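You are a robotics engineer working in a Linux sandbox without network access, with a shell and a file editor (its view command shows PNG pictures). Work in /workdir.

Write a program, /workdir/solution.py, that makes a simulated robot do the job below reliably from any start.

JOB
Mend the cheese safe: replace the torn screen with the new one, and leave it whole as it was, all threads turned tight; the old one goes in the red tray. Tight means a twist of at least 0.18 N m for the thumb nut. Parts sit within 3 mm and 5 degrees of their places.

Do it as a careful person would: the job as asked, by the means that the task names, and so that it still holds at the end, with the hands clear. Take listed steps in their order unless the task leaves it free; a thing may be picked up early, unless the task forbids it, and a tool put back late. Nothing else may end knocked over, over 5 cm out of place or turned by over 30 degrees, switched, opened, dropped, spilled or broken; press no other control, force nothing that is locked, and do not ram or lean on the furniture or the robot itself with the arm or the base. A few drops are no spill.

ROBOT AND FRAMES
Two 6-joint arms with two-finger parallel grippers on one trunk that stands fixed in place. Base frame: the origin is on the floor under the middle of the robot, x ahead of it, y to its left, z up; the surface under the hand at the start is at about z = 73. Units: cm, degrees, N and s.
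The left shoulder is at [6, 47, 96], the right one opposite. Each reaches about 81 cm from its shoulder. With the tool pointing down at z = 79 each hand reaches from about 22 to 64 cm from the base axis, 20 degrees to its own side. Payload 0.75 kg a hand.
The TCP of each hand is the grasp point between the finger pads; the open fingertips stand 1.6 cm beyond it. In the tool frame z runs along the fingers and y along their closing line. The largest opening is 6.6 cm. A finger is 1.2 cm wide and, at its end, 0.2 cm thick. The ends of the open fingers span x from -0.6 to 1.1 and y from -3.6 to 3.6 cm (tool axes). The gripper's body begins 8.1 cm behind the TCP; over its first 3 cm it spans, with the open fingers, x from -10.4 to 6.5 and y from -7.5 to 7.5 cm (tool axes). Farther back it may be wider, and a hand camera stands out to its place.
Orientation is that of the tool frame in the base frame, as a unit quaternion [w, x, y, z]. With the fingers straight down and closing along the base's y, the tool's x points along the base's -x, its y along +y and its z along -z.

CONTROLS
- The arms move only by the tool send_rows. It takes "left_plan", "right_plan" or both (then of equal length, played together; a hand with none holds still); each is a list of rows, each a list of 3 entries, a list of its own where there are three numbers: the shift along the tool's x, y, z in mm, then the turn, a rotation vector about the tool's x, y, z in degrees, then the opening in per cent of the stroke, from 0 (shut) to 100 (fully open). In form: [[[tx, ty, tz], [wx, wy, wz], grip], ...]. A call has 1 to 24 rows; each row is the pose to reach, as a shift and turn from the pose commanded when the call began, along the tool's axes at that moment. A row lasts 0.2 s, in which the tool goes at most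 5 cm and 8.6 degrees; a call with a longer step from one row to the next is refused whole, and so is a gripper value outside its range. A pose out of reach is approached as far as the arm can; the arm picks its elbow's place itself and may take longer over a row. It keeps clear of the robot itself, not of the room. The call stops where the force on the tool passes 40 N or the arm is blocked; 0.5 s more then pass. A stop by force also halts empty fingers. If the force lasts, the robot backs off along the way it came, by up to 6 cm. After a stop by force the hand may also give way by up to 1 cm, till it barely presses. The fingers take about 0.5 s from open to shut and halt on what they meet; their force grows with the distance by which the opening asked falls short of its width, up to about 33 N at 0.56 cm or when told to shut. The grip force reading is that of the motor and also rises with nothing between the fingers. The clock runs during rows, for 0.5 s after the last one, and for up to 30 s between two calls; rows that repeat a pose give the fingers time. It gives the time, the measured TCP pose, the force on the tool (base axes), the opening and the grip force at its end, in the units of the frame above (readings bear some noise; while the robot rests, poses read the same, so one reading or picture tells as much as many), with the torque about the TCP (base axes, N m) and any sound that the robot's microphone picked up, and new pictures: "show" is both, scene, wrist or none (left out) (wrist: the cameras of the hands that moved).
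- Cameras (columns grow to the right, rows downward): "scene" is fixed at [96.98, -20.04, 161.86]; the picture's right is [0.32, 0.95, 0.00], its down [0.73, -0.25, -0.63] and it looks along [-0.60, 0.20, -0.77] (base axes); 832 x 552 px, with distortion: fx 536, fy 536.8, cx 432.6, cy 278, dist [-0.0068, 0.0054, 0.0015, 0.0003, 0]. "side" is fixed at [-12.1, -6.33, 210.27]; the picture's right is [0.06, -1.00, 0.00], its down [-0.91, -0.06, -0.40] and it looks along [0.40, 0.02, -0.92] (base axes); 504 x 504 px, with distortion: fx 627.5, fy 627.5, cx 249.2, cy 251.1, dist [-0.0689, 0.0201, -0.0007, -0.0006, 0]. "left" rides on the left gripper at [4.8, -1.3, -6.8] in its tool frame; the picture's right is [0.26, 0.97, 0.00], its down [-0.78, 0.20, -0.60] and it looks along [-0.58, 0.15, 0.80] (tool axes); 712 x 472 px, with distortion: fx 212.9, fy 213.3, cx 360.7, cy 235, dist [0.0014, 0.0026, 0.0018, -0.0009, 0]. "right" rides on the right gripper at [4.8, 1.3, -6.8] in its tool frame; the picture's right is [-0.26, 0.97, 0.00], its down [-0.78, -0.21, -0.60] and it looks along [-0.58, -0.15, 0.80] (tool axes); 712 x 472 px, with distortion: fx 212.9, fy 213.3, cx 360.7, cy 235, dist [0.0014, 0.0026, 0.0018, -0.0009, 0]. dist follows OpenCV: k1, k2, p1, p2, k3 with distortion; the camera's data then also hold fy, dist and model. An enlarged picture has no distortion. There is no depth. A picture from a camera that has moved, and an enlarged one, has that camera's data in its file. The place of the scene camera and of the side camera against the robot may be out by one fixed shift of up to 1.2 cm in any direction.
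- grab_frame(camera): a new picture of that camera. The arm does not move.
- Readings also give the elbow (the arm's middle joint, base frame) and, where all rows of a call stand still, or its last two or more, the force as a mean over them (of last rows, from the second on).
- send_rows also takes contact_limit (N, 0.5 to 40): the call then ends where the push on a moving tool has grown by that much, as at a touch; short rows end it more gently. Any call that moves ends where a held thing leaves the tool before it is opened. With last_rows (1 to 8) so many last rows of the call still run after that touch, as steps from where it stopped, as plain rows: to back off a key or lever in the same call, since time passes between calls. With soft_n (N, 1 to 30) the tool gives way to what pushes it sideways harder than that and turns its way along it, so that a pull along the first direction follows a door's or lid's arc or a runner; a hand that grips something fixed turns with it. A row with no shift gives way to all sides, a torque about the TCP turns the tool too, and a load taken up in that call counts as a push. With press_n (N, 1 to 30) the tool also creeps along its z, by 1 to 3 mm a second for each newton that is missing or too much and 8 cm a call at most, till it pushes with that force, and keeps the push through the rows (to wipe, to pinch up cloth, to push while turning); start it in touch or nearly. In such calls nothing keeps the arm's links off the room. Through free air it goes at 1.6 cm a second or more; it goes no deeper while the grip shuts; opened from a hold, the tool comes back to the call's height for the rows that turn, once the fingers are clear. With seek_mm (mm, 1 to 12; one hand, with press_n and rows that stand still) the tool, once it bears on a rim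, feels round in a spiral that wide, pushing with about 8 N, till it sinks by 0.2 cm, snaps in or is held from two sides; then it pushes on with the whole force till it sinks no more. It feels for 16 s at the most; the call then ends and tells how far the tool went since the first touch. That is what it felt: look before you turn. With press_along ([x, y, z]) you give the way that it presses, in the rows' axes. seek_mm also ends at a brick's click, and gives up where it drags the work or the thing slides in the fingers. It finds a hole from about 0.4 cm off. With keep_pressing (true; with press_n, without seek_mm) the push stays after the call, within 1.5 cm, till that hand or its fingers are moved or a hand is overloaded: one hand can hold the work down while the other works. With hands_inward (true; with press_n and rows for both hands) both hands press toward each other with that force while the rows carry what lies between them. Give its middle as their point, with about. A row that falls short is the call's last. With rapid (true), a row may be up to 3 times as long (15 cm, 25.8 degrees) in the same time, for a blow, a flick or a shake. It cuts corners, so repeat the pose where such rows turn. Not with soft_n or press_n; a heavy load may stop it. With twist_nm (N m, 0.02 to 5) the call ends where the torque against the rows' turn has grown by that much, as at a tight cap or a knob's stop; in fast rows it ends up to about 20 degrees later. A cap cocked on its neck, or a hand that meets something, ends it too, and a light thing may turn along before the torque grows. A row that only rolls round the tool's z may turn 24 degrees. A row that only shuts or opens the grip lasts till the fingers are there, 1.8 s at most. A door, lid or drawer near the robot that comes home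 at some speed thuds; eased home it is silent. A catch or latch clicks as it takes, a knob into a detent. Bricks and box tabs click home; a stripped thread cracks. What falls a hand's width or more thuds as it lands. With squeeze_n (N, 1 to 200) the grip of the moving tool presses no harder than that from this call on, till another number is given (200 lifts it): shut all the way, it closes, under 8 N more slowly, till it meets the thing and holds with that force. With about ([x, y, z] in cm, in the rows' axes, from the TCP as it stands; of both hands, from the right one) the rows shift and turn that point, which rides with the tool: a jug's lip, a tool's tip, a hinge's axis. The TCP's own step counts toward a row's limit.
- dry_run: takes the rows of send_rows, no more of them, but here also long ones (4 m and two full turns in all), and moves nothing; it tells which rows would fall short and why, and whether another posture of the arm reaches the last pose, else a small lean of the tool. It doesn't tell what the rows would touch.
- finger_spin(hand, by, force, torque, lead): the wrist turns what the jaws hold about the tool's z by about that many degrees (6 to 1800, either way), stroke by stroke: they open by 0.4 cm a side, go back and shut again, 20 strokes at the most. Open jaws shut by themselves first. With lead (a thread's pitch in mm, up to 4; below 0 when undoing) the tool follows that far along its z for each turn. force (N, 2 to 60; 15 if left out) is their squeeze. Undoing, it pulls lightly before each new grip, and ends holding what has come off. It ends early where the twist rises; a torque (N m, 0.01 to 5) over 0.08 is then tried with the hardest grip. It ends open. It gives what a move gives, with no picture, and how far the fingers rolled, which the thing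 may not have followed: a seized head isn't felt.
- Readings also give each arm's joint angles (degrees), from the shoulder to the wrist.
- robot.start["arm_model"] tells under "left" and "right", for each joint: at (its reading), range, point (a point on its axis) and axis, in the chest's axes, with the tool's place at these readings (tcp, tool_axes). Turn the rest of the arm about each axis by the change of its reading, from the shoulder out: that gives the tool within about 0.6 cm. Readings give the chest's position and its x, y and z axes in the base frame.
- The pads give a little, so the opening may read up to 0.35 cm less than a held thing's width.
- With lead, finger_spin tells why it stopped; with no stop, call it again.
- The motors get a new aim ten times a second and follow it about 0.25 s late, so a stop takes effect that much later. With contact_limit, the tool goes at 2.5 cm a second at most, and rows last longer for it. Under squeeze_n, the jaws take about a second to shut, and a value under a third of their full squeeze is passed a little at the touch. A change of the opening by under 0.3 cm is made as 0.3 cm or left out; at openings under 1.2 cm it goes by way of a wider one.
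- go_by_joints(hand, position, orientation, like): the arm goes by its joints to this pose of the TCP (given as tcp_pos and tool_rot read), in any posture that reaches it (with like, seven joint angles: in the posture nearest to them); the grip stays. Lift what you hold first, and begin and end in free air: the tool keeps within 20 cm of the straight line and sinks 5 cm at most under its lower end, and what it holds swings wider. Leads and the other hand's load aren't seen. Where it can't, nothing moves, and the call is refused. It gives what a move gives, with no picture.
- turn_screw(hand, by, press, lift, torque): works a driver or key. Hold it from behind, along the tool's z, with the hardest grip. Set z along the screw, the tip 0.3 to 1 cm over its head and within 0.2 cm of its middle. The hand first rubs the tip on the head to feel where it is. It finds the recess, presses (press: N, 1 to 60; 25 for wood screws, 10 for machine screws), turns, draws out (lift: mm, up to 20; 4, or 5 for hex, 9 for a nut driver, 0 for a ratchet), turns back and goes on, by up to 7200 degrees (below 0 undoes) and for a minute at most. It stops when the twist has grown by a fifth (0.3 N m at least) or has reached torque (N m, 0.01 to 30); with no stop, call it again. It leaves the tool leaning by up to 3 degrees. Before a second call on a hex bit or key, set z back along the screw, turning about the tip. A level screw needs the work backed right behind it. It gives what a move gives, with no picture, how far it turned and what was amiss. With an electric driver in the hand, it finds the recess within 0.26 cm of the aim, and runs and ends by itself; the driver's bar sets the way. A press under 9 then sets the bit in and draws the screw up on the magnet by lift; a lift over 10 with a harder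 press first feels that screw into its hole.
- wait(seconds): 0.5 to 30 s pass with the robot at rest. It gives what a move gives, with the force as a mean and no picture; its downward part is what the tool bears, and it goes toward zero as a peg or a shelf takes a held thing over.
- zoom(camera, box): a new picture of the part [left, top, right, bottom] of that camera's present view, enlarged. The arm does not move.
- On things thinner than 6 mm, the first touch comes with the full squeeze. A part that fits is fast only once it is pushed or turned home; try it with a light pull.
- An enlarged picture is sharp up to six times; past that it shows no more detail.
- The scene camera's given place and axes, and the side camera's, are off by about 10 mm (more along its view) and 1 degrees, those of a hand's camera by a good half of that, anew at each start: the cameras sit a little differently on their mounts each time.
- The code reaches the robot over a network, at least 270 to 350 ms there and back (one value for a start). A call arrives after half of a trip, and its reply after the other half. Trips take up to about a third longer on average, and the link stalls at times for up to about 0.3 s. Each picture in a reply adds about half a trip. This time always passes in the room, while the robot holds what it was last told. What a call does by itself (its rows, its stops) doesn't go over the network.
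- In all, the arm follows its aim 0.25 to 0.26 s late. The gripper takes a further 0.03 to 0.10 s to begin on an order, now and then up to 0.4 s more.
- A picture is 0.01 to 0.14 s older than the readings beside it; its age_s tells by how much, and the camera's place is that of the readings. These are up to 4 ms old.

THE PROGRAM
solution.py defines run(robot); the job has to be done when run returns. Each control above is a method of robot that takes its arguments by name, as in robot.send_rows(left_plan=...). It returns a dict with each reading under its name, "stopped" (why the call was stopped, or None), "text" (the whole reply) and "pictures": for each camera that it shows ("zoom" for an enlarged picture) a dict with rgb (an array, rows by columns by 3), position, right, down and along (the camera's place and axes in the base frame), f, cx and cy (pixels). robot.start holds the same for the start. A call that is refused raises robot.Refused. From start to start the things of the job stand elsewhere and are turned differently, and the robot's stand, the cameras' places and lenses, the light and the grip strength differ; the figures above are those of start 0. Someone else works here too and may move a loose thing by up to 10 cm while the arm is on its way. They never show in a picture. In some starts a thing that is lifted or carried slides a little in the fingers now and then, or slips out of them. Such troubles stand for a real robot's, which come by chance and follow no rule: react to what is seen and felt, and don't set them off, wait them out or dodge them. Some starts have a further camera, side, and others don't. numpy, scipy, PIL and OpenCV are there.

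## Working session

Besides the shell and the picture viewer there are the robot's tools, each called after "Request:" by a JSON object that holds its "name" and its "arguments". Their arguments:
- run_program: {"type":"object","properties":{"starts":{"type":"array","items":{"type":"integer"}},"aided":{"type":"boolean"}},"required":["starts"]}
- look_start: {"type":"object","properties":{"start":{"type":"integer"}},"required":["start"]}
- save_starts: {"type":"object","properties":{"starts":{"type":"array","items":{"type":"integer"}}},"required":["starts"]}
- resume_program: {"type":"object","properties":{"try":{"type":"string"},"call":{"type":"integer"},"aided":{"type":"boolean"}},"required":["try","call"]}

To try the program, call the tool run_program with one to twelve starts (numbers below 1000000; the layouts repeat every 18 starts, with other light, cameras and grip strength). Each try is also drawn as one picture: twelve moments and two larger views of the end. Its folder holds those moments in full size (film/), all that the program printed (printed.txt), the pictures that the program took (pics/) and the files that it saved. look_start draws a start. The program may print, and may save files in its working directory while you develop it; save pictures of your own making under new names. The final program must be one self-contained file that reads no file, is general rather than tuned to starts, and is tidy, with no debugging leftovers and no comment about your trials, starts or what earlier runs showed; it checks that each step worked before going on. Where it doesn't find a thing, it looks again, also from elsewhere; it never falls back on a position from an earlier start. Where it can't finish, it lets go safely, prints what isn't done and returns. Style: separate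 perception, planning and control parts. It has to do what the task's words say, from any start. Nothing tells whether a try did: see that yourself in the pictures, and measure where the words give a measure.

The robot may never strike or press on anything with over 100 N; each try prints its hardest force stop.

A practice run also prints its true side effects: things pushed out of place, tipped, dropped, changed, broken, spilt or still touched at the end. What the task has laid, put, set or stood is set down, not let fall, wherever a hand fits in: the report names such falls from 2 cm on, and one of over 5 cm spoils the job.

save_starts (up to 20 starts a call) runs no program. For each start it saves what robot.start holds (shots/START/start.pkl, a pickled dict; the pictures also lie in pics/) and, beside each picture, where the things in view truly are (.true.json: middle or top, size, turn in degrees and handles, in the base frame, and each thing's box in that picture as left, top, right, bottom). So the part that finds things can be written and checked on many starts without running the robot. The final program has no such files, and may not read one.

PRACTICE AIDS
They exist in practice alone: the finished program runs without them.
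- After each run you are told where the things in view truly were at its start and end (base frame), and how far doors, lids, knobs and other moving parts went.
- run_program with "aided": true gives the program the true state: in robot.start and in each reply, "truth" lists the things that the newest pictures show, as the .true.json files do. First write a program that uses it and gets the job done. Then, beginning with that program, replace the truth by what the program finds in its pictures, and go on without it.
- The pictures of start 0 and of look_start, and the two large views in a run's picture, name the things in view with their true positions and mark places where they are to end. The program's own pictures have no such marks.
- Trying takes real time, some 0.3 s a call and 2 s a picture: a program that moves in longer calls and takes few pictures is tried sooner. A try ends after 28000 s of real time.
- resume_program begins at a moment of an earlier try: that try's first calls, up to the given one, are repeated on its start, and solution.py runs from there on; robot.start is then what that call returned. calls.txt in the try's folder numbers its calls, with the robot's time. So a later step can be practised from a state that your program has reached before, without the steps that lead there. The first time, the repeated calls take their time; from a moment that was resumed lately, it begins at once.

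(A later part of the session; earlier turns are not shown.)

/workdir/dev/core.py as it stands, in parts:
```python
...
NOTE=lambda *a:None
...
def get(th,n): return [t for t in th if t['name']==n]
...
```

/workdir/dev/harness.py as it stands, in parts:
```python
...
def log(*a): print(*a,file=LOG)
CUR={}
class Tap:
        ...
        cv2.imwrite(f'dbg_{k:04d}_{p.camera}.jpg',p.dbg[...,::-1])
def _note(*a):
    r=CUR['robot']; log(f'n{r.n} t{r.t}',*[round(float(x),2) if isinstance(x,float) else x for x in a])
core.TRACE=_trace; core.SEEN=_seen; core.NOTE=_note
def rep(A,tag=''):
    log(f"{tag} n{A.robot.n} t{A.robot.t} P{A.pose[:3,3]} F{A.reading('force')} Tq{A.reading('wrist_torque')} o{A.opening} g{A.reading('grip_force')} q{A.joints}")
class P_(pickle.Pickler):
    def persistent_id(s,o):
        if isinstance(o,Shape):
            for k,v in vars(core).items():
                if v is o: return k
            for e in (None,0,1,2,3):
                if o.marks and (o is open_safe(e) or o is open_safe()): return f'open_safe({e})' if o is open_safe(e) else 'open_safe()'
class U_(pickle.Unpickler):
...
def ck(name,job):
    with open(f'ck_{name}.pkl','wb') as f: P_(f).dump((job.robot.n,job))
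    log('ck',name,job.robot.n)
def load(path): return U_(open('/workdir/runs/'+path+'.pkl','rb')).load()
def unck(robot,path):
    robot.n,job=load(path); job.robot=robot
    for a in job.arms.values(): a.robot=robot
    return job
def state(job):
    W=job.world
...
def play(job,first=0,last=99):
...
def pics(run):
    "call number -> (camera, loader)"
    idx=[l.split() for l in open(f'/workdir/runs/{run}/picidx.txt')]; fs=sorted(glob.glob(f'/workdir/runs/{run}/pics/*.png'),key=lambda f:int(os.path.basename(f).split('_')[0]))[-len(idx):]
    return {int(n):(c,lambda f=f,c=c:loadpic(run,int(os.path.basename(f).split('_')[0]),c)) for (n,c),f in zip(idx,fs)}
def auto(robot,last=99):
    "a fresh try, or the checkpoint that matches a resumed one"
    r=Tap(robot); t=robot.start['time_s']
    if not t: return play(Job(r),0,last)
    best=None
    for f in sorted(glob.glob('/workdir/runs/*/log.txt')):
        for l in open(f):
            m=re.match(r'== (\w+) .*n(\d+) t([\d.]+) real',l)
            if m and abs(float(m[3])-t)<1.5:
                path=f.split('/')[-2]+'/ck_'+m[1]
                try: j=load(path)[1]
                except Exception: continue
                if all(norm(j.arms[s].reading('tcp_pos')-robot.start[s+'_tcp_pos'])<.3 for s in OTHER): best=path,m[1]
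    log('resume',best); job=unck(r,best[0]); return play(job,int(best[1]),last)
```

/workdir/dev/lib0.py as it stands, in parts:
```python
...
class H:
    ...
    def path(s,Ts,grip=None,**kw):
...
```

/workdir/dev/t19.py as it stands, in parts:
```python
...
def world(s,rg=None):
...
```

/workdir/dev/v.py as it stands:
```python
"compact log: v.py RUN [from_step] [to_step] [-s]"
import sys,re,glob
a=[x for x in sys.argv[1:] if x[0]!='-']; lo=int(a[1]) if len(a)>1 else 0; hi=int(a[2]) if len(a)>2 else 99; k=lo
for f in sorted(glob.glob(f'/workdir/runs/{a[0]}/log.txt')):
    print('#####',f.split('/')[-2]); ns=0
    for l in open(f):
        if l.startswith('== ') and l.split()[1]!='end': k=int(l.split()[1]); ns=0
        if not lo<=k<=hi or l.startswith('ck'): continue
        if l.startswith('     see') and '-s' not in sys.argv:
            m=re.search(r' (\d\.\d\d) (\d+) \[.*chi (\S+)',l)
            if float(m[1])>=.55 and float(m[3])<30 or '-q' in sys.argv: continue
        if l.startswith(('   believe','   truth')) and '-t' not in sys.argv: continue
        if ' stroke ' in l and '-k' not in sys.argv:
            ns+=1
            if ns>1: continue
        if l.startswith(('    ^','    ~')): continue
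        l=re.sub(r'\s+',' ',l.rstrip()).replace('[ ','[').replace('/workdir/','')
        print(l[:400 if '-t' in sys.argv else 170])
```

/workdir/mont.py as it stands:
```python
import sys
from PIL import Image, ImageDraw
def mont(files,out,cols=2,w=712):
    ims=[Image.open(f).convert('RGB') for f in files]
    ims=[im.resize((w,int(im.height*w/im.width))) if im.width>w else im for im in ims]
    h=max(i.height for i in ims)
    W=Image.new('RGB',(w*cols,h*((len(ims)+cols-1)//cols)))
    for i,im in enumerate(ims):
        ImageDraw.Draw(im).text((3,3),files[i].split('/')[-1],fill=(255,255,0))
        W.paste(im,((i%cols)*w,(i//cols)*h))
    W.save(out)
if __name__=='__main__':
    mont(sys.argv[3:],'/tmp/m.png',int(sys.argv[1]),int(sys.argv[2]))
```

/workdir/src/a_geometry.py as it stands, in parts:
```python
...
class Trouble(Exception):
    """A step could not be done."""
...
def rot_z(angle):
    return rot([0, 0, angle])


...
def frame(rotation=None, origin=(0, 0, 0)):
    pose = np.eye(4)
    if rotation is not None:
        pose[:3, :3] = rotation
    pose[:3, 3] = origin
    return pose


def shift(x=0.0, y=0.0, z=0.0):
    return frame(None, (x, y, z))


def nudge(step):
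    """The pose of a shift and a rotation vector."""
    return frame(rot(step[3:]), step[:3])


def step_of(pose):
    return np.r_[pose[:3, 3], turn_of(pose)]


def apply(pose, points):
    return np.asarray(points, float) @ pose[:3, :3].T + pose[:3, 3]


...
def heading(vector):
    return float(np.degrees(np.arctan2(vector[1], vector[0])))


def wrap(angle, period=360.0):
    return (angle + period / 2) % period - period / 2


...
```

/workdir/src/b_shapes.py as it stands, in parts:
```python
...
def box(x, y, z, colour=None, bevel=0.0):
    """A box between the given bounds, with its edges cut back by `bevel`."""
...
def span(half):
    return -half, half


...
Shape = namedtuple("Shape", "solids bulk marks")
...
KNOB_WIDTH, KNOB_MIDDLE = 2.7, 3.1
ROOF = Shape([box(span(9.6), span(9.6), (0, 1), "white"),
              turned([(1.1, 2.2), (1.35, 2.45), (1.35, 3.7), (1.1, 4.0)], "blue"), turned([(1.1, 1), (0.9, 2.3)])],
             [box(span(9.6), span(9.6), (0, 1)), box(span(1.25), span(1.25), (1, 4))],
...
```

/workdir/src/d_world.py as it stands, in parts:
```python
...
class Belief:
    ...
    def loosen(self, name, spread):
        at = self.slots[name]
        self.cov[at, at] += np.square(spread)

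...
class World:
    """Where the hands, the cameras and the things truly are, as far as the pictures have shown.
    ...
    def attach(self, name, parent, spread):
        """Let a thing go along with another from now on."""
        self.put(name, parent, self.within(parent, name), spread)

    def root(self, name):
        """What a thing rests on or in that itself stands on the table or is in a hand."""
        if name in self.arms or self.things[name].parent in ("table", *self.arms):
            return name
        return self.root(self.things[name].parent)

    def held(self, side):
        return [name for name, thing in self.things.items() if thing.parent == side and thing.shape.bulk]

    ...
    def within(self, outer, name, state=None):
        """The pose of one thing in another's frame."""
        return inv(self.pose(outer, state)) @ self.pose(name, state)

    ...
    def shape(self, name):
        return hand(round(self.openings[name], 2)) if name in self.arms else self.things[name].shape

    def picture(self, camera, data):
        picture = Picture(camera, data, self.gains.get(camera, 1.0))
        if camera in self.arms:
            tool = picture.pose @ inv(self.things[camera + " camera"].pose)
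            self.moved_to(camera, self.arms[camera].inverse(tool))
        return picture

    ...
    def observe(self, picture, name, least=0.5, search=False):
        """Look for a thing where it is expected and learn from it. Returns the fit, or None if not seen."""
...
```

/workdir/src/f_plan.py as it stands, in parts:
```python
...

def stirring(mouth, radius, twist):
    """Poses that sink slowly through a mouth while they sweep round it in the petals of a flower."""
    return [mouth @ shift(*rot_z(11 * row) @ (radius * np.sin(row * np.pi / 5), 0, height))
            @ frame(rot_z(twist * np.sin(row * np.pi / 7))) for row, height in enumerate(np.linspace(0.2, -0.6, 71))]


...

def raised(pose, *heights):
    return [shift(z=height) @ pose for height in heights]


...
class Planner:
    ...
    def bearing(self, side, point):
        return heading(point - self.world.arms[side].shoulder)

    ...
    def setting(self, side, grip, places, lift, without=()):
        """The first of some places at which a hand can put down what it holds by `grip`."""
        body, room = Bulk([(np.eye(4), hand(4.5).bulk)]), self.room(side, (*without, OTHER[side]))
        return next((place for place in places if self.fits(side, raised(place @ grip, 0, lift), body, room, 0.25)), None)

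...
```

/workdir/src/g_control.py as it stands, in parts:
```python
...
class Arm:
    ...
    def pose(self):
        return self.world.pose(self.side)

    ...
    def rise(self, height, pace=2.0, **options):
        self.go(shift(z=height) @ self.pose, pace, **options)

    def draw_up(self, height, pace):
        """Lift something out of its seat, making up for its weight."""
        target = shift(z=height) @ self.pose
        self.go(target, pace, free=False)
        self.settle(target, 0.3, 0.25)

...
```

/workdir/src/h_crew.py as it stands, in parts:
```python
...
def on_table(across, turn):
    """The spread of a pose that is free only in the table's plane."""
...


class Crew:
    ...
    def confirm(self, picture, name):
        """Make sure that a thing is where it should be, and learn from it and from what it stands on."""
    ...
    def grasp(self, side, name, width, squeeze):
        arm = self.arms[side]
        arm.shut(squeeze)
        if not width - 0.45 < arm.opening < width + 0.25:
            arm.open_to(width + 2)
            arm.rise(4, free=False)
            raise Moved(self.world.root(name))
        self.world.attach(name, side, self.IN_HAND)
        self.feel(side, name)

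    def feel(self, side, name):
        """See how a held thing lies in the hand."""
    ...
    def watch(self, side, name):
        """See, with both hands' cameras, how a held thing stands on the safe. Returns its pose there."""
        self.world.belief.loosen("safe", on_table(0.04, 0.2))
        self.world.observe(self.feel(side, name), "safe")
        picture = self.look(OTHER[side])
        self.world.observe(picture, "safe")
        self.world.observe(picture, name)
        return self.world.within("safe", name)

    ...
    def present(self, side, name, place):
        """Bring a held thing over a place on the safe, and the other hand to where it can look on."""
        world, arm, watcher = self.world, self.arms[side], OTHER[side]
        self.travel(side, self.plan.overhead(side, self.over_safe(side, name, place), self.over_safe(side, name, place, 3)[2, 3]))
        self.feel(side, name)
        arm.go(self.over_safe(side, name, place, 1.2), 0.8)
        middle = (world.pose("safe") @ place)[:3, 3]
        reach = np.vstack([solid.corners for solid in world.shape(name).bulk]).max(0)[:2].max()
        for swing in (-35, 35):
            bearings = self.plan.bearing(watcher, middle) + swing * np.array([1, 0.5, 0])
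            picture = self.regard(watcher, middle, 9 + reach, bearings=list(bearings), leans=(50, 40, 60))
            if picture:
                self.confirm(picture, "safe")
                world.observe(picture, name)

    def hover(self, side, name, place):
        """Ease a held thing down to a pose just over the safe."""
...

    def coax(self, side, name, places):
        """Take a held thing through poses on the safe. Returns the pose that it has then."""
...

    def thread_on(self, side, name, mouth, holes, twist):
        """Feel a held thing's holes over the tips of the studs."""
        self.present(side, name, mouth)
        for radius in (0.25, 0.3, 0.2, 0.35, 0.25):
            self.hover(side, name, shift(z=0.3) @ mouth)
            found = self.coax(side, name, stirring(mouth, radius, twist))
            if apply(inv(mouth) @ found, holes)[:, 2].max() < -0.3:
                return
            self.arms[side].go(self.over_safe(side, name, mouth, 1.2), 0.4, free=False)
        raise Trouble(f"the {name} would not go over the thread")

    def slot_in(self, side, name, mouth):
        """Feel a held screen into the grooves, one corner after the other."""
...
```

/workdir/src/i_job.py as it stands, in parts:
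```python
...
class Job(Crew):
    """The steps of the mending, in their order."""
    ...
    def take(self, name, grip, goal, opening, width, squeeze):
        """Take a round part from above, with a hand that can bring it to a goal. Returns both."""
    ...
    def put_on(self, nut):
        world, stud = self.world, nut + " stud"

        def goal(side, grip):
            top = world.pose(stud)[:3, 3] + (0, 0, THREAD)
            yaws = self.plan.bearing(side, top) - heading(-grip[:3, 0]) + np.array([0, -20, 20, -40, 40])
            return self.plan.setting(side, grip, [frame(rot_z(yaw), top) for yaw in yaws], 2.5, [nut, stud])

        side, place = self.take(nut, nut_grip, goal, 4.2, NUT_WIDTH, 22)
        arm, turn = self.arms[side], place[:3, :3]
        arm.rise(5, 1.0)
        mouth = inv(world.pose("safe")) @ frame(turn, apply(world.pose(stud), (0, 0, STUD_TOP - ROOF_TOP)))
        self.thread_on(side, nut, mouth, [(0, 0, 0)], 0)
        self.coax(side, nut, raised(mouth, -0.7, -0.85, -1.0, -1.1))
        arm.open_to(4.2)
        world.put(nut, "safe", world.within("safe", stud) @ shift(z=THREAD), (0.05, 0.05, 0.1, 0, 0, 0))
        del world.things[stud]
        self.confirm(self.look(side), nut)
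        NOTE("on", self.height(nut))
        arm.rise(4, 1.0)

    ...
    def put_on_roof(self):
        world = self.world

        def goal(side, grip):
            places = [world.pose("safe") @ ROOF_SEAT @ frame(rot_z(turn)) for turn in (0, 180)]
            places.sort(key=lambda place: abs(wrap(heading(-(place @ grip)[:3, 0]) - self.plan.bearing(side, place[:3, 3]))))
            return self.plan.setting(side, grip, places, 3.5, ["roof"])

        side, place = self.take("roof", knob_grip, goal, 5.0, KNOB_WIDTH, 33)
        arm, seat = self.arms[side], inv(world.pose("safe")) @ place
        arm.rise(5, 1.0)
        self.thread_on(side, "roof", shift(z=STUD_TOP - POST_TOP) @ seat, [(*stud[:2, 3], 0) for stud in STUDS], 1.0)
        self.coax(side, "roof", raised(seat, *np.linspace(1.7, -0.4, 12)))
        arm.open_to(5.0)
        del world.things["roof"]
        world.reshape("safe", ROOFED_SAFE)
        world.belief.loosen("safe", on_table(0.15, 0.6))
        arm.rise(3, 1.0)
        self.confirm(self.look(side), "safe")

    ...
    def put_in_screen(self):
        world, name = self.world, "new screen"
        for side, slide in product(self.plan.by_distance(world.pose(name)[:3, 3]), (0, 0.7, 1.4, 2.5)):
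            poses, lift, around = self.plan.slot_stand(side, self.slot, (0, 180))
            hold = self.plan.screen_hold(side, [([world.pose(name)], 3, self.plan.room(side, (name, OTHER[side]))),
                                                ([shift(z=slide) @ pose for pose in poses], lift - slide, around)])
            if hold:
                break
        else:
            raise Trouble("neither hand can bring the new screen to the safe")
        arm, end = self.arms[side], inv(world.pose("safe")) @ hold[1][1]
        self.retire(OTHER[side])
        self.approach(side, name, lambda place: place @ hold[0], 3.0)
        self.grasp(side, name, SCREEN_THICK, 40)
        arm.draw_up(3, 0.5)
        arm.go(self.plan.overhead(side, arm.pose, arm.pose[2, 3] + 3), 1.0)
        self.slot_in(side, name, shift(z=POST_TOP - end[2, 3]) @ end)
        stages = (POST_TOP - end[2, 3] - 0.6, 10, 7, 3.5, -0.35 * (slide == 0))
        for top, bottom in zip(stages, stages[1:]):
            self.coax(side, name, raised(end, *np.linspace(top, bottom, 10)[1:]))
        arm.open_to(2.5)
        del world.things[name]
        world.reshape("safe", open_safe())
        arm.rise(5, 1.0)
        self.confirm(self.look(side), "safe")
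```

View /tmp/m.png

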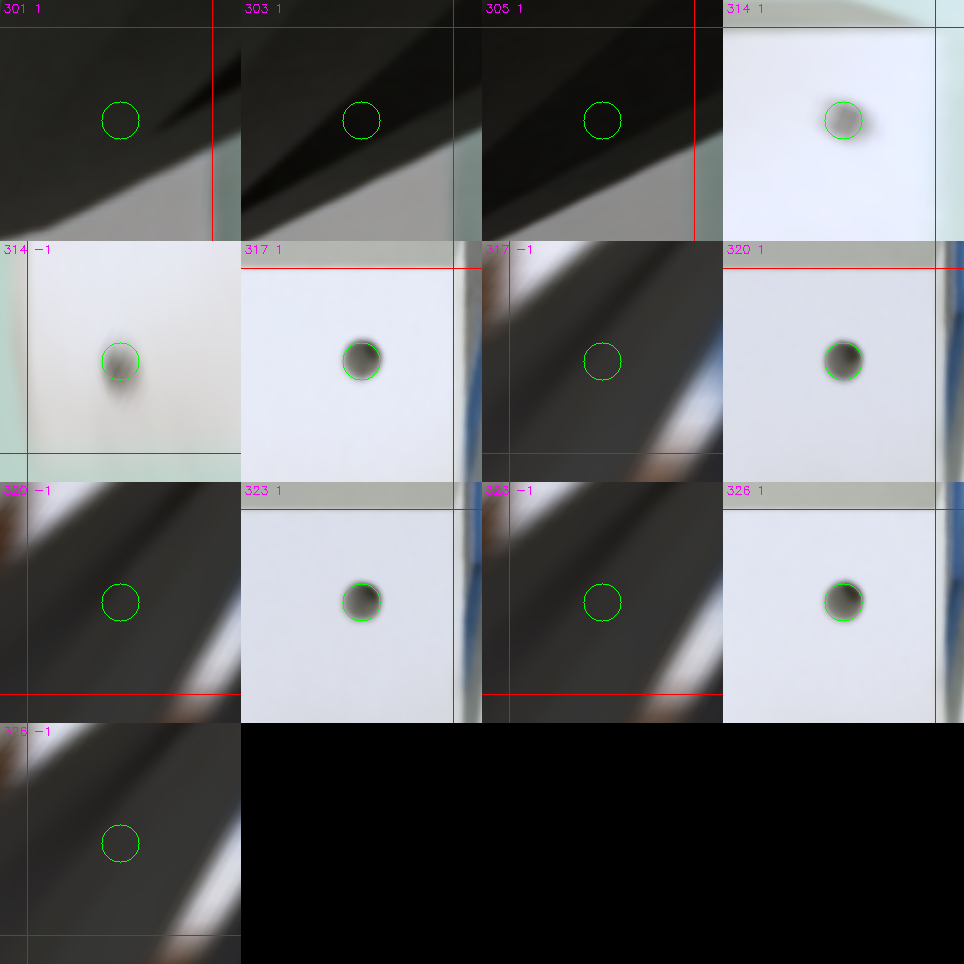

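```bash
cd /workdir; python3 - <<'E'
def sub(f,a,b):
    s=open(f).read(); assert s.count(a)==1,(f,a,s.count(a)); open(f,'w').write(s.replace(a,b))
s=open('src/f_plan.py').read()
a=s.index('def stirring('); b=s.index('def raised(pose')
s=s[:a]+'''# How a part is felt into place: the points that have to enter, how far they are swept across and along the line
# between them, and how far the first is drawn in along that line.
Fitting = namedtuple("Fitting", "ends across along inset")
NUT_FITTING = Fitting([(0, 0, 0)], 0.25, 0.25, 0)
ROOF_FITTING = Fitting([(*stud[:2, 3], 0) for stud in STUDS], 0.28, 0.28, 0)
SCREEN_FITTING = Fitting([(0, y, 0) for y in span(SCREEN_HALF)], 0.42, 0, 0.25)


def feeling_in(mouth, fitting, end):
    """Poses that sweep one end of a tilted part down into its place, and poses that then sweep in the other end."""
    pivot, length = frame(rot_z(heading(end) - 90), end), 2 * norm(end)

    def place(across, along, height, rise, swing):
        turn = np.degrees([-rise, 0, swing]) / length if length else np.zeros(3)
        return mouth @ pivot @ frame(rot(turn), (across, along, height)) @ inv(pivot)

    rows = np.arange(72 if fitting.along else 43)
    swell = np.sin(rows * np.pi / 36) if fitting.along else 1
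    across, along = swell * np.sin(rows * np.pi / 4.2), swell * np.cos(rows * np.pi / 4.2)
    heights = np.linspace(0.25, -0.5, len(rows))
    first = [place(fitting.across * x, fitting.along * y - fitting.inset, z, 1.1, 0) for x, y, z in zip(across, along, heights)]
    second = [place(0, fitting.inset * y, -0.5, 0.9, 0) for y in (-0.6, -0.1, 0.4, 0.8)]
    second += [place(0, 0.6 * fitting.along * y + 0.8 * fitting.inset, -0.5, z + 0.5, 1.15 * fitting.across * x)
               for x, y, z in zip(across, along, heights)]
    return [first, second][:len(fitting.ends)]


'''+s[b:]
open('src/f_plan.py','w').write(s)
s=open('src/h_crew.py').read()
a=s.index('    def thread_on(')
s=s[:a]+'''    def fit_in(self, side, name, mouth, fitting):
        """Feel a held part through the mouth of its place, one end after the other."""
        for attempt in range(6):
            ends = np.roll(fitting.ends, attempt, 0)
            stages = feeling_in(mouth, fitting, ends[0])
            self.hover(side, name, stages[0][0])
            for count, places in enumerate(stages, 1):
                heights = apply(inv(mouth) @ self.coax(side, name, places), ends)[:, 2]
                NOTE("ends", count, apply(inv(mouth) @ self.world.within("safe", name), ends - 0 * ends).ravel() - ends.ravel())
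                if heights[:count].max() > -0.25:
                    break
            else:
                return
            self.arms[side].draw_up(0.9 - heights.min(), 0.3)
            self.watch(side, name)
        raise Trouble(f"the {name} would not go into its place")
'''
open('src/h_crew.py','w').write(s)
sub('src/h_crew.py','''        self.world.observe(picture, "safe")
        self.world.observe(picture, name)
        return self''','''        self.confirm(picture, "safe")
        self.world.observe(picture, name)
        return self''')
sub('src/h_crew.py','''        self.world.belief.loosen("safe", on_table(0.04, 0.2))
''','')
sub('src/i_job.py','''        self.thread_on(side, nut, mouth, [(0, 0, 0)], 0)
''','''        self.present(side, nut, mouth)
        self.fit_in(side, nut, mouth, NUT_FITTING)
''')
sub('src/i_job.py','''        self.thread_on(side, "roof", shift(z=STUD_TOP - POST_TOP) @ seat, [(*stud[:2, 3], 0) for stud in STUDS], 1.0)
''','''        mouth = shift(z=STUD_TOP - POST_TOP) @ seat
        self.present(side, "roof", mouth)
        self.fit_in(side, "roof", mouth, ROOF_FITTING)
''')
sub('src/i_job.py','''        self.slot_in(side, name, shift(z=POST_TOP - end[2, 3]) @ end)
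''','''        mouth = shift(z=POST_TOP - end[2, 3]) @ end
        self.present(side, name, mouth)
        self.fit_in(side, name, mouth, SCREEN_FITTING)
''')
E
cat > dev/ex.py <<'E'
from harness import *
def run(robot):
    job=unck(Tap(robot),'018_start10/ck_8'); self=job; world=self.world
    def goal(side, grip):
        places = [world.pose("safe") @ ROOF_SEAT @ frame(rot_z(turn)) for turn in (0, 180)]
        places.sort(key=lambda place: abs(wrap(heading(-(place @ grip)[:3, 0]) - self.plan.bearing(side, place[:3, 3]))))
        return self.plan.setting(side, grip, places, 3.5, ["roof"])
    side, place = self.take("roof", knob_grip, goal, 5.0, KNOB_WIDTH, 40)
    arm, seat = self.arms[side], inv(world.pose("safe")) @ place
    arm.rise(5, 1.0)
    mouth = shift(z=STUD_TOP - POST_TOP) @ seat
    self.present(side, "roof", mouth); job.x=(side,mouth,seat); ck('hover',job)
    for bias in [(0,0,0,0,0,0),(.12,0,0,0,0,0),(0,-.12,0,0,0,0),(0,0,0,0,0,.6)]:
        log('TRIAL',bias,step_of(world.within(side,'roof')))
        self.fit_in(side,'roof',mouth@nudge(np.array(bias,float)),ROOF_FITTING)
        self.coax(side, "roof", raised(seat, *np.linspace(1.7, -0.3, 12)))
        log('SEATED',step_of(inv(seat)@world.within('safe','roof')))
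        arm.draw_up(3.6,.4); self.watch(side,'roof')
E
cat > solution.py <<'E'
import sys; sys.path.insert(0,'/workdir/dev')
from ex import run
E
```

```text
(no output)
```

Request:
{"name": "resume_program", "arguments": {"try": "018_start10", "call": 297, "aided": true}}

```text
start 10: the program crashed; ended at 852 s after 127 calls; force stops 0; side effects: safe roof is still touched; picture: runs/019_start10/film.png
truly, at the start (base frame, cm): cheese safe middle [41.8, 6.5, 81.8], turned -125.0 degrees; new screen middle [52.7, 31.2, 80.4], turned -57.0 degrees; fly screen middle [37.6, 0.4, 81.6], turned -35.0 degrees; fly screen middle [47.9, 2.3, 81.6], turned -125.0 degrees; fly screen middle [46.1, 12.6, 81.6], turned -35.0 degrees; safe roof middle [41.8, 6.5, 90.2], turned -125.0 degrees; thumb nut middle [39.9, 17.3, 90.0], turned -125.0 degrees; thumb nut middle [43.8, -4.3, 90.0], turned -125.0 degrees; torn screen middle [35.8, 10.7, 81.6], turned -125.0 degrees; scrap tray top [54.5, -22.3, 73.4], turned -68.0 degrees
truly, at the end (base frame, cm): cheese safe middle [41.6, 6.7, 81.8], turned -124.0 degrees; new screen middle [35.5, 10.9, 81.6], turned -124.0 degrees; fly screen middle [37.4, 0.6, 81.6], turned -34.0 degrees; fly screen middle [47.7, 2.4, 81.6], turned -124.0 degrees; fly screen middle [45.8, 12.8, 81.6], turned -34.0 degrees; safe roof middle [41.4, 6.8, 93.5], turned -125.0 degrees; thumb nut middle [49.0, 53.5, 73.8], turned 173.0 degrees; thumb nut middle [49.7, -42.5, 73.8], turned 83.0 degrees; torn screen middle [54.2, -22.2, 73.7], turned -67.0 degrees; scrap tray top [54.6, -21.6, 73.4], turned -68.0 degrees; screen holder middle [52.6, 31.2, 74.5], turned -57.0 degrees; red tray middle [54.6, -21.6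, 74.2], turned -68.0 degrees
Traceback (most recent call last):
  File "/workdir/dev/ex.py", line 15, in run
    self.fit_in(side,'roof',mouth@nudge(np.array(bias,float)),ROOF_FITTING)
    ~~~~~~~~~~~^^^^^^^^^^^^^^^^^^^^^^^^^^^^^^^^^^^^^^^^^^^^^^^^^^^^^^^^^^^^
  File "/workdir/src/h_crew.py", line 212, in fit_in
    raise Trouble(f"the {name} would not go into its place")
core.Trouble: the roof would not go into its place
```

```bash
cd /workdir; python3 dev/v.py '019*' | grep -v coax | head -70
```

```text
##### 019_start10
n297 t628.8 take roof left 3.9 6
 see 317 right roof 0.77 116 [-0.18 -0.15 0.2 0.08 0.38 -0.41] chi 34.0
TRIAL (0, 0, 0, 0, 0, 0) [0.3 0.05 3.61 -17.16 -173.44 1.25]
n326 t681.3 hover roof [0.02 0.14 0.06 0.16 0.09 -0.08]
n331 t699.5 ends 1 [-0.14 0.17 0.4 -0.36 -0.05 0.48]
n344 t710.5 hover roof [0.07 -0.12 -0.17 -0.75 -2.21 -0.4 ]
n349 t729.0 ends 1 [0.11 -0.19 0.19 0.24 -0.07 -0.06]
n362 t740.1 hover roof [-0.25 0.13 -0.26 0.88 2.4 -0.2 ]
n367 t758.4 ends 1 [-0.18 0.14 0.41 -0.17 0.15 0.49]
n380 t769.9 hover roof [0.11 0.05 0.1 -0.07 -1.16 -0.04]
n385 t788.2 ends 1 [0.16 -0.19 0.01 0.29 -0.06 -0.11]
n399 t800.7 hover roof [-0.2 -0.01 -0.16 0.5 2.03 -0.19]
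n404 t819.0 ends 1 [-0.25 0.25 0.42 -0.37 0.13 0.49]
n416 t829.3 hover roof [0.07 0.05 -0.06 -0.48 -2.06 0.01]
n421 t847.7 ends 1 [0.07 -0.32 0.4 0.38 -0.05 -0.57]
```

```bash
cd /workdir; r=runs/019_start10; ls $r/pics | tail -3; python3 dev/v.py '019*' -s | sed -n '1,45p'; python3 mont.py 2 712 $r/dbg_03{25_left,26_right,30_left,31_right}.jpg
```

```text
477_left.png
478_right.json
478_right.png
##### 019_start10
n297 t628.8 take roof left 3.9 6
 see 301 left roof 0.91 145 [-0.06 0.03 -0.1 0.03 0.09 -0.01] chi 0.6
 see 303 left roof 0.89 181 [-0.04 0.03 -0.09 0.05 0.1 -0. ] chi 0.6
 see 305 left roof 0.86 183 [-0.02 -0.02 -0.04 -0.01 0. -0.03] chi 0.3
 see 307 left roof 0.85 163 [-0.03 -0.05 0. -0.11 -0.03 0. ] chi 0.2
 see 311 left roof 0.84 160 [0.02 -0. -0. -0.15 -0.44 0.03] chi 0.1
 see 314 right safe 0.84 260 [0.16 0.06 0.08 0.2 -0.04 0.2 ] chi 2.3
 see 314 right roof 0.84 125 [0.18 0.14 -0.25 0.8 0.31 0.48] chi 20.4
 see 317 right safe 0.63 158 [-0.12 0.12 -0.29 -0.3 0.23 0.2 ] chi 9.5
 see 317 right roof 0.77 116 [-0.18 -0.15 0.2 0.08 0.38 -0.41] chi 34.0
TRIAL (0, 0, 0, 0, 0, 0) [0.3 0.05 3.61 -17.16 -173.44 1.25]
 see 319 left roof 0.88 161 [-0.05 0.04 0.01 -0.28 -0.22 -0.28] chi 0.3
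 see 320 right safe 0.60 193 [-0. 0.01 -0.02 -0.03 0.01 0.07] chi 0.3
 see 320 right roof 0.91 147 [0.23 0.02 0.4 0.18 -0.41 0.07] chi 15.6
 see 322 left roof 0.86 159 [-0.02 0.01 0. -0.09 -0.11 -0.12] chi 0.0
 see 323 right safe 0.60 172 [-0.01 -0.02 -0.03 -0.02 -0. 0.03] chi 1.0
 see 323 right roof 0.86 140 [0.02 -0.03 0.06 0.09 0.06 0.1 ] chi 2.2
 see 325 left roof 0.87 158 [-0.02 0.02 -0. -0.03 0.15 -0.08] chi 0.1
 see 326 right safe 0.59 176 [-0.01 0. -0.02 -0.02 0. -0.06] chi 0.3
 see 326 right roof 0.88 145 [0.05 -0.02 0.06 0.1 -0. 0.1 ] chi 1.9
n326 t681.3 hover roof [0.02 0.14 0.06 0.16 0.09 -0.08]
 see 330 left roof 0.88 160 [-0.16 0.05 -0. 0.95 3.26 -0.47] chi 6.5
 see 331 right safe 0.65 153 [0.03 -0.04 -0.09 -0.09 0.02 0.05] chi 2.9
 see 331 right roof 0.87 137 [0.08 0.01 0.15 0.06 -0.09 0.03] chi 3.6
n331 t699.5 coax roof [-0.2 0.03 0.4 0.91 2.87 -0.8 ] [3.9 -2.9 -1.5]
n331 t699.5 ends 1 [-0.14 0.17 0.4 -0.36 -0.05 0.48]
 see 334 left roof 0.88 158 [-0.01 0.01 -0. -0.18 -0.3 -0.06] chi 0.1
 see 335 right safe 0.63 173 [-0.02 0.02 -0. -0.01 0. -0.05] chi 0.1
 see 335 right roof 0.93 151 [0.06 0.01 0.14 0.15 -0.05 0.07] chi 4.7
 see 337 left roof 0.85 161 [-0.01 -0. -0. -0.02 -0.11 -0.11] chi 0.0
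 see 338 right safe 0.63 138 [-0.01 -0.02 -0.02 -0.02 0. -0.11] chi 1.0
 see 338 right roof 0.91 142 [0.11 0.03 0.27 0.11 -0.26 0.16] chi 7.2
 see 340 left roof 0.86 161 [-0.02 0.02 0. -0.14 -0.11 -0.09] chi 0.1
 see 341 right safe 0.66 143 [-0. 0. -0.03 -0.02 0.01 -0.07] chi 0.9
 see 341 right roof 0.90 142 [0.05 0.01 0.1 0.07 -0.05 0.06] chi 2.7
 see 343 left roof 0.85 161 [0.07 -0.02 -0. -0.71 -2.01 -0.09] chi 2.3
 see 344 right safe 0.64 127 [0.01 -0. -0.02 -0.02 0. 0.11] chi 0.5
 see 344 right roof 0.87 138 [0.04 0. 0.07 0.06 -0.04 0.03] chi 1.3
n344 t710.5 hover roof [0.07 -0.12 -0.17 -0.75 -2.21 -0.4 ]
 see 348 left roof 0.87 166 [0.18 -0.04 -0. -1.11 -3.99 -0.46] chi 9.2
 see 349 right safe 0.71 119 [-0.1 -0.03 -0.02 -0.02 0.01 -0.39] chi 1.2
 see 349 right roof 0.91 141 [0.07 0.02 0.31 0.06 -0.23 0.06] chi 8.5
n349 t729.0 coax roof [0.14 -0.11 0.02 -1.02 -4. -0.41] [-4.1 4.6 -2.8]
n349 t729.0 ends 1 [0.11 -0.19 0.19 0.24 -0.07 -0.06]
```

View /tmp/m.png

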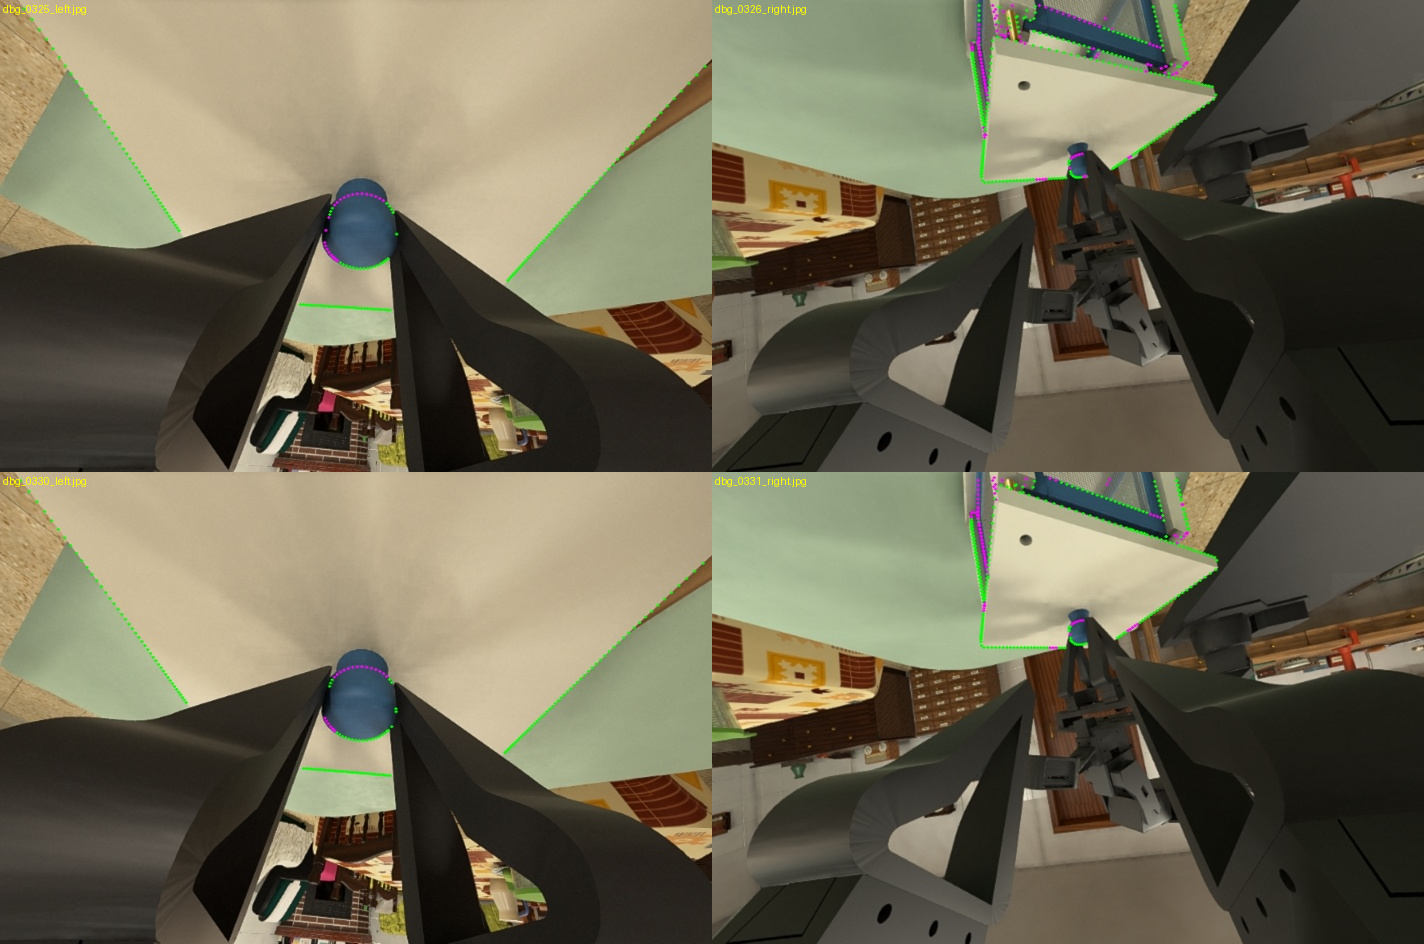

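```bash
cd /workdir; python3 - <<'E'
import cv2,numpy as np
a=[cv2.resize(cv2.imread(f'runs/{r}_start10/dbg_{n}_right.jpg')[0:240,200:600],None,fx=2,fy=2,interpolation=cv2.INTER_CUBIC) for r in('018','019') for n in('0314','0317')]
cv2.imwrite('/tmp/m.png',np.vstack([np.hstack(a[:2]),np.hstack(a[2:])]))
E
```

```text
(no output)
```

View /tmp/m.png

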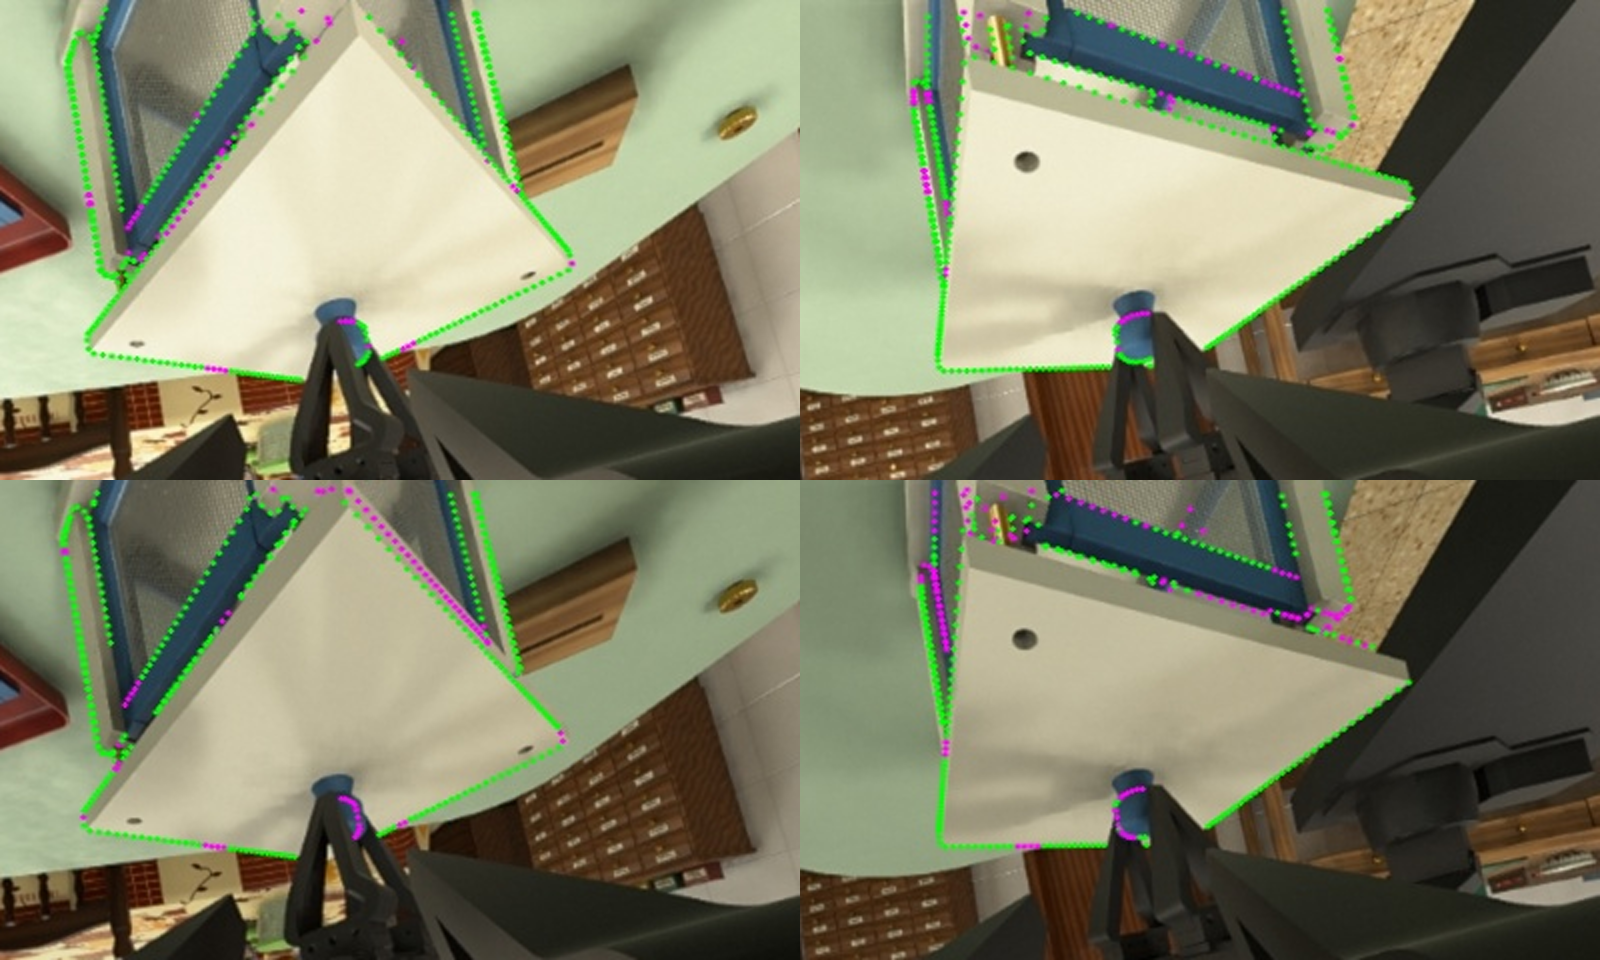

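```bash
cd /workdir; python3 - <<'E'
def sub(f,a,b):
    s=open(f).read(); assert s.count(a)==1,(f,a,s.count(a)); open(f,'w').write(s.replace(a,b))
sub('src/b_shapes.py','''ROOF = Shape([box(span(9.6), span(9.6), (0, 1), "white"),
''','''ROOF = Shape([box(span(9.6), span(9.6), (0, 1), "white"), box(span(9.6), span(9.6), (0.99, 1), "white"),
''')
sub('src/h_crew.py','''        middle = (world.pose("safe") @ place)[:3, 3]
        reach = np.vstack([solid.corners for solid in world.shape(name).bulk]).max(0)[:2].max()
''','''        reach = np.vstack([solid.corners for solid in world.shape(name).bulk]).max(0)[:2].max()
        middle = (world.pose("safe") @ place)[:3, 3] - (0, 0, 0.4 * reach)
''')
sub('src/h_crew.py','''9 + reach, bearings=list(bearings), leans=(50, 40, 60))''','''9 + 1.2 * reach, bearings=list(bearings), leans=(60, 50, 40))''')
sub('src/h_crew.py','''        self.world.attach(name, side, self.IN_HAND)
        self.feel(side, name)
''','''        self.world.attach(name, side, self.IN_HAND)
        self.feel(side, name)
        self.world.belief.loosen(side + " play", World.JOINT_PLAY)
''')
sub('src/d_world.py','''    def root(self''','''    def forget(self, name):
        self.things.pop(name, None)

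    def root(self''')
s=open('src/i_job.py').read()
import re
s=re.sub(r'del world\.things\[(.*?)\]',r'world.forget(\1)',s); open('src/i_job.py','w').write(s)
s=open('dev/harness.py').read()
s=s.replace('class P_(','''OPS=[None]; DEPTH=[0]
def _rec(cls,name):
    f=getattr(cls,name)
    def g(s,*a,**k):
        top=DEPTH[0]==0 and OPS[0] is not None and s in (CUR.get('world'),getattr(CUR.get('world'),'belief',None))
        DEPTH[0]+=1
        try: r=f(s,*a,**k)
        finally: DEPTH[0]-=1
        if top:
            R=CUR['robot']; b=a
            if name=='picture': r.k=R.n; b=(a[0],R.n)
            elif a and isinstance(a[0],Picture): b=(a[0].k,)+a[1:]
            P_(OPS[0]).dump((name,b,k,dict(CUR['world'].openings),R.n,R.truth if name=='picture' else None)); OPS[0].flush()
        return r
    setattr(cls,name,g)
for _n in 'put attach reshape forget moved_to picture balance observe'.split(): _rec(World,_n)
_rec(Belief,'loosen')
def record(job):
    CUR['world']=job.world; OPS[0]=open('ops.pkl','wb'); P_(OPS[0]).dump(job.world)
def replay(run,hook=None,last=1e9):
    f=open(f'/workdir/runs/{run}/ops.pkl','rb'); W=U_(f).load(); P=pics(run); got={}
    class R: n=0; t=0; truth=None
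    CUR['robot']=R
    while True:
        try: name,a,k,W.openings,R.n,th=U_(f).load()
        except EOFError: return W
        if R.n>last: return W
        if name=='picture': R.truth=th; got={a[1]:W.picture(a[0],P[a[1]][1]()),**dict(list(got.items())[:5])}; got[a[1]].k=a[1]; r=got[a[1]]
        elif name in('balance','observe'): r=getattr(W,name)(got[a[0]],*a[1:],**k)
        else: r=getattr(W.belief if name=='loosen' else W,name)(*a,**k)
        if hook: hook(W,R,name,a,r)
class P_(''')
s=s.replace("    for a in job.arms.values(): a.robot=robot\n","    for a in job.arms.values(): a.robot=robot\n    record(job)\n")
s=s.replace("    if not t: return play(Job(r),0,last)","    if not t:\n        job=Job(r); record(job); return play(job,0,last)")
s=s.replace("""    log(f'n{r.n} t{r.t}'""","""    log(f'n{r.n} t{r.t}'""")
s=s.replace("""def _note(*a):
    r=CUR['robot'];""","""def _note(*a):
    r=CUR['robot']
    if a[0] in('hover','ends') and r.truth and 'world' in CUR:
        W=CUR['world']; h=[n for sd in OTHER for n in W.held(sd)][0]; tn={'roof':'safe roof','new screen':'new screen'}.get(h,'thumb nut'); mid={'roof':2,'new screen':6.45}.get(h,.8)
        sf=get(r.truth,'cheese safe'); bel=apply(W.pose(h),(0,0,mid))-apply(W.pose('safe'),(0,0,8.8))
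        if sf and get(r.truth,tn): a+=('visionerr',min((bel-(np.array(t['centre'])-sf[0]['centre']) for t in get(r.truth,tn)),key=norm))
   """)
open('dev/harness.py','w').write(s)
E
sed -i 's/\[:400 if .-t. in sys.argv else 170\]/[:400 if "-t" in sys.argv else 190]/' dev/v.py; python3 -c "
import sys; sys.path.insert(0,'/workdir/dev'); import os; os.chdir('/tmp'); import harness"; rm -f log.txt
```

```text
(no output)
```

Request:
{"name": "resume_program", "arguments": {"try": "018_start10", "call": 297, "aided": true}}

```text
start 10: the program ran to its end; ended at 930 s after 148 calls; force stops 0; side effects: safe roof is still touched; picture: runs/020_start10/film.png
truly, at the start (base frame, cm): cheese safe middle [41.8, 6.5, 81.8], turned -125.0 degrees; new screen middle [52.7, 31.2, 80.4], turned -57.0 degrees; fly screen middle [37.6, 0.4, 81.6], turned -35.0 degrees; fly screen middle [47.9, 2.3, 81.6], turned -125.0 degrees; fly screen middle [46.1, 12.6, 81.6], turned -35.0 degrees; safe roof middle [41.8, 6.5, 90.2], turned -125.0 degrees; thumb nut middle [39.9, 17.3, 90.0], turned -125.0 degrees; thumb nut middle [43.8, -4.3, 90.0], turned -125.0 degrees; torn screen middle [35.8, 10.7, 81.6], turned -125.0 degrees; scrap tray top [54.5, -22.3, 73.4], turned -68.0 degrees
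truly, at the end (base frame, cm): cheese safe middle [41.4, 6.6, 81.8], turned -126.0 degrees; new screen middle [35.4, 11.0, 81.6], turned -126.0 degrees; fly screen middle [37.0, 0.6, 81.6], turned -36.0 degrees; fly screen middle [47.3, 2.2, 81.6], turned -126.0 degrees; fly screen middle [45.7, 12.6, 81.6], turned -36.0 degrees; safe roof middle [41.4, 6.7, 93.8], turned -126.0 degrees; thumb nut middle [49.0, 53.5, 73.8], turned 173.0 degrees; thumb nut middle [49.7, -42.5, 73.8], turned 83.0 degrees; torn screen middle [54.2, -22.2, 73.7], turned -67.0 degrees; scrap tray top [54.6, -21.6, 73.4], turned -68.0 degrees; red tray middle [54.6, -21.6, 74.2], turned -68.0 degrees; screen holder middle [52.6, 31.2, 74.5], turned -57.0 degrees
```

```bash
cd /workdir; python3 dev/v.py '020*' | grep -v coax | head -70
```

```text
##### 020_start10
n297 t628.8 take roof left 3.9 6
 see 317 right roof 0.89 284 [0.2 -0.19 -0.18 -0.16 -0.03 0.1 ] chi 92.0
TRIAL (0, 0, 0, 0, 0, 0) [0.31 0.05 3.96 -15.85 -174.19 0.84]
n326 t683.6 hover roof [-0.2 0.07 -0.03 0.13 0.29 0.18] visionerr [0.08 -0.04 0.05]
n331 t702.0 ends 1 [-0.09 0.02 -0.77 -0.2 -0.03 0.7 ] visionerr [0.06 -0.11 0.05]
n337 t721.9 ends 2 [0.03 0.04 -1.1 0.07 0.1 -0.33] visionerr [0.05 -0.03 0.07]
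SEATED [-0.11 0.04 0.12 0.03 -0.07 0.16]
TRIAL (0.12, 0, 0, 0, 0, 0) [0.12 0.06 3.98 -15.89 -177.57 0.11]
n353 t738.8 hover roof [0.04 0.03 0.05 -0.02 -0.15 -0.04] visionerr [-0.06 -0.06 0.04]
n358 t757.1 ends 1 [-0.22 0.03 -0.37 -0.26 -0.01 0.18] visionerr [-0.05 -0.08 0.1 ]
n364 t777.0 ends 2 [-0.16 0.04 -0.85 -0.14 0.06 -0.81] visionerr [0.03 -0.05 0.16]
SEATED [-0.07 0.06 0.11 -0.02 -0.08 0.14]
TRIAL (0, -0.12, 0, 0, 0, 0) [0.17 0.07 4. -15.53 -176.57 0.45]
n381 t794.6 hover roof [0.08 -0.01 0.06 -0.1 -0.13 -0.06] visionerr [0.09 -0.15 0.05]
n386 t813.0 ends 1 [-0.01 0.08 -0.49 -0.09 0.04 0.71] visionerr [0.02 -0.13 0.1 ]
n392 t833.0 ends 2 [-0.09 0.03 -0.71 -0.08 0.05 -0.37] visionerr [-0.01 -0.1 0.05]
SEATED [-0.05 0.01 0.09 -0.06 -0.08 0.09]
TRIAL (0, 0, 0, 0, 0, 0.6) [0.12 0.07 4.01 -15.44 -177.5 0.1 ]
n409 t851.2 hover roof [0.06 0.03 0.2 -0.15 -0.21 0.14] visionerr [-0.04 -0.1 0.08]
n414 t869.4 ends 1 [-0.31 0.12 0.14 -0.27 0.17 0.21] visionerr [0.02 -0.11 0.06]
n427 t881.3 hover roof [-0.05 0.01 -0.06 0.03 0.26 0.04] visionerr [0.01 -0.1 0.03]
n432 t899.5 ends 1 [-0.07 0.01 -0.58 -0.08 -0.04 0.56] visionerr [0.07 -0.09 0.08]
n438 t919.5 ends 2 [-0.14 -0.14 -0.71 -0.01 -0.01 -0.55] visionerr [0.02 -0.04 0.06]
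SEATED [-0.01 -0.05 0.08 -0.11 -0.11 -0.12]
```

```bash
cd /workdir; python3 dev/v.py '020*' -s | sed -n '3,20p'; cat > dev/ex.py <<'E'
from harness import *
def run(robot):
    job=unck(Tap(robot),'018_start10/ck_8'); play(job,8,10)
E
```

```text
 see 301 left roof 0.95 273 [-0.08 0.04 -0.11 0.05 0.08 -0.01] chi 0.9
 see 303 left roof 0.92 313 [-0.04 -0.01 -0.08 0.03 0.03 -0.03] chi 0.7
 see 305 left roof 0.92 334 [0.01 -0. -0.04 -0. 0.02 -0.05] chi 0.2
 see 307 left roof 0.92 310 [-0.01 0.04 -0.03 -0.08 0. 0. ] chi 0.1
 see 311 left roof 0.93 297 [0.04 -0. -0.43 -0.28 -0.74 -0.7 ] chi 8.6
 see 314 right safe 0.71 429 [0.09 0.07 0.1 0.29 0.09 0.3 ] chi 3.5
 see 314 right roof 0.90 284 [-0.27 0.13 -0.04 0.48 0.17 0.48] chi 8.7
 see 317 right safe 0.64 364 [-0.1 0.06 0.1 -0.01 0.33 -0.41] chi 1.9
 see 317 right roof 0.89 284 [0.2 -0.19 -0.18 -0.16 -0.03 0.1 ] chi 92.0
TRIAL (0, 0, 0, 0, 0, 0) [0.31 0.05 3.96 -15.85 -174.19 0.84]
 see 319 left roof 0.93 299 [0.01 0.02 -0. -0.11 0.06 -0.1 ] chi 0.0
 see 320 right safe 0.63 374 [0.01 -0. -0. -0.01 0.01 0.03] chi 0.1
 see 320 right roof 0.92 300 [0.18 -0.04 0.06 0.09 -0.13 -0.06] chi 3.2
 see 322 left roof 0.93 299 [-0.01 0. 0. -0.03 -0.03 -0.04] chi 0.0
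 see 323 right safe 0.65 369 [0. -0. -0.01 -0.02 0.01 -0.03] chi 0.3
 see 323 right roof 0.93 303 [0.02 -0.02 -0.01 0.08 0.02 0.01] chi 0.5
 see 325 left roof 0.93 301 [-0.01 0.01 0. -0.07 -0.04 -0.04] chi 0.0
 see 326 right safe 0.65 382 [-0. -0.01 -0.01 -0.02 0.01 -0.07] chi 0.3
```

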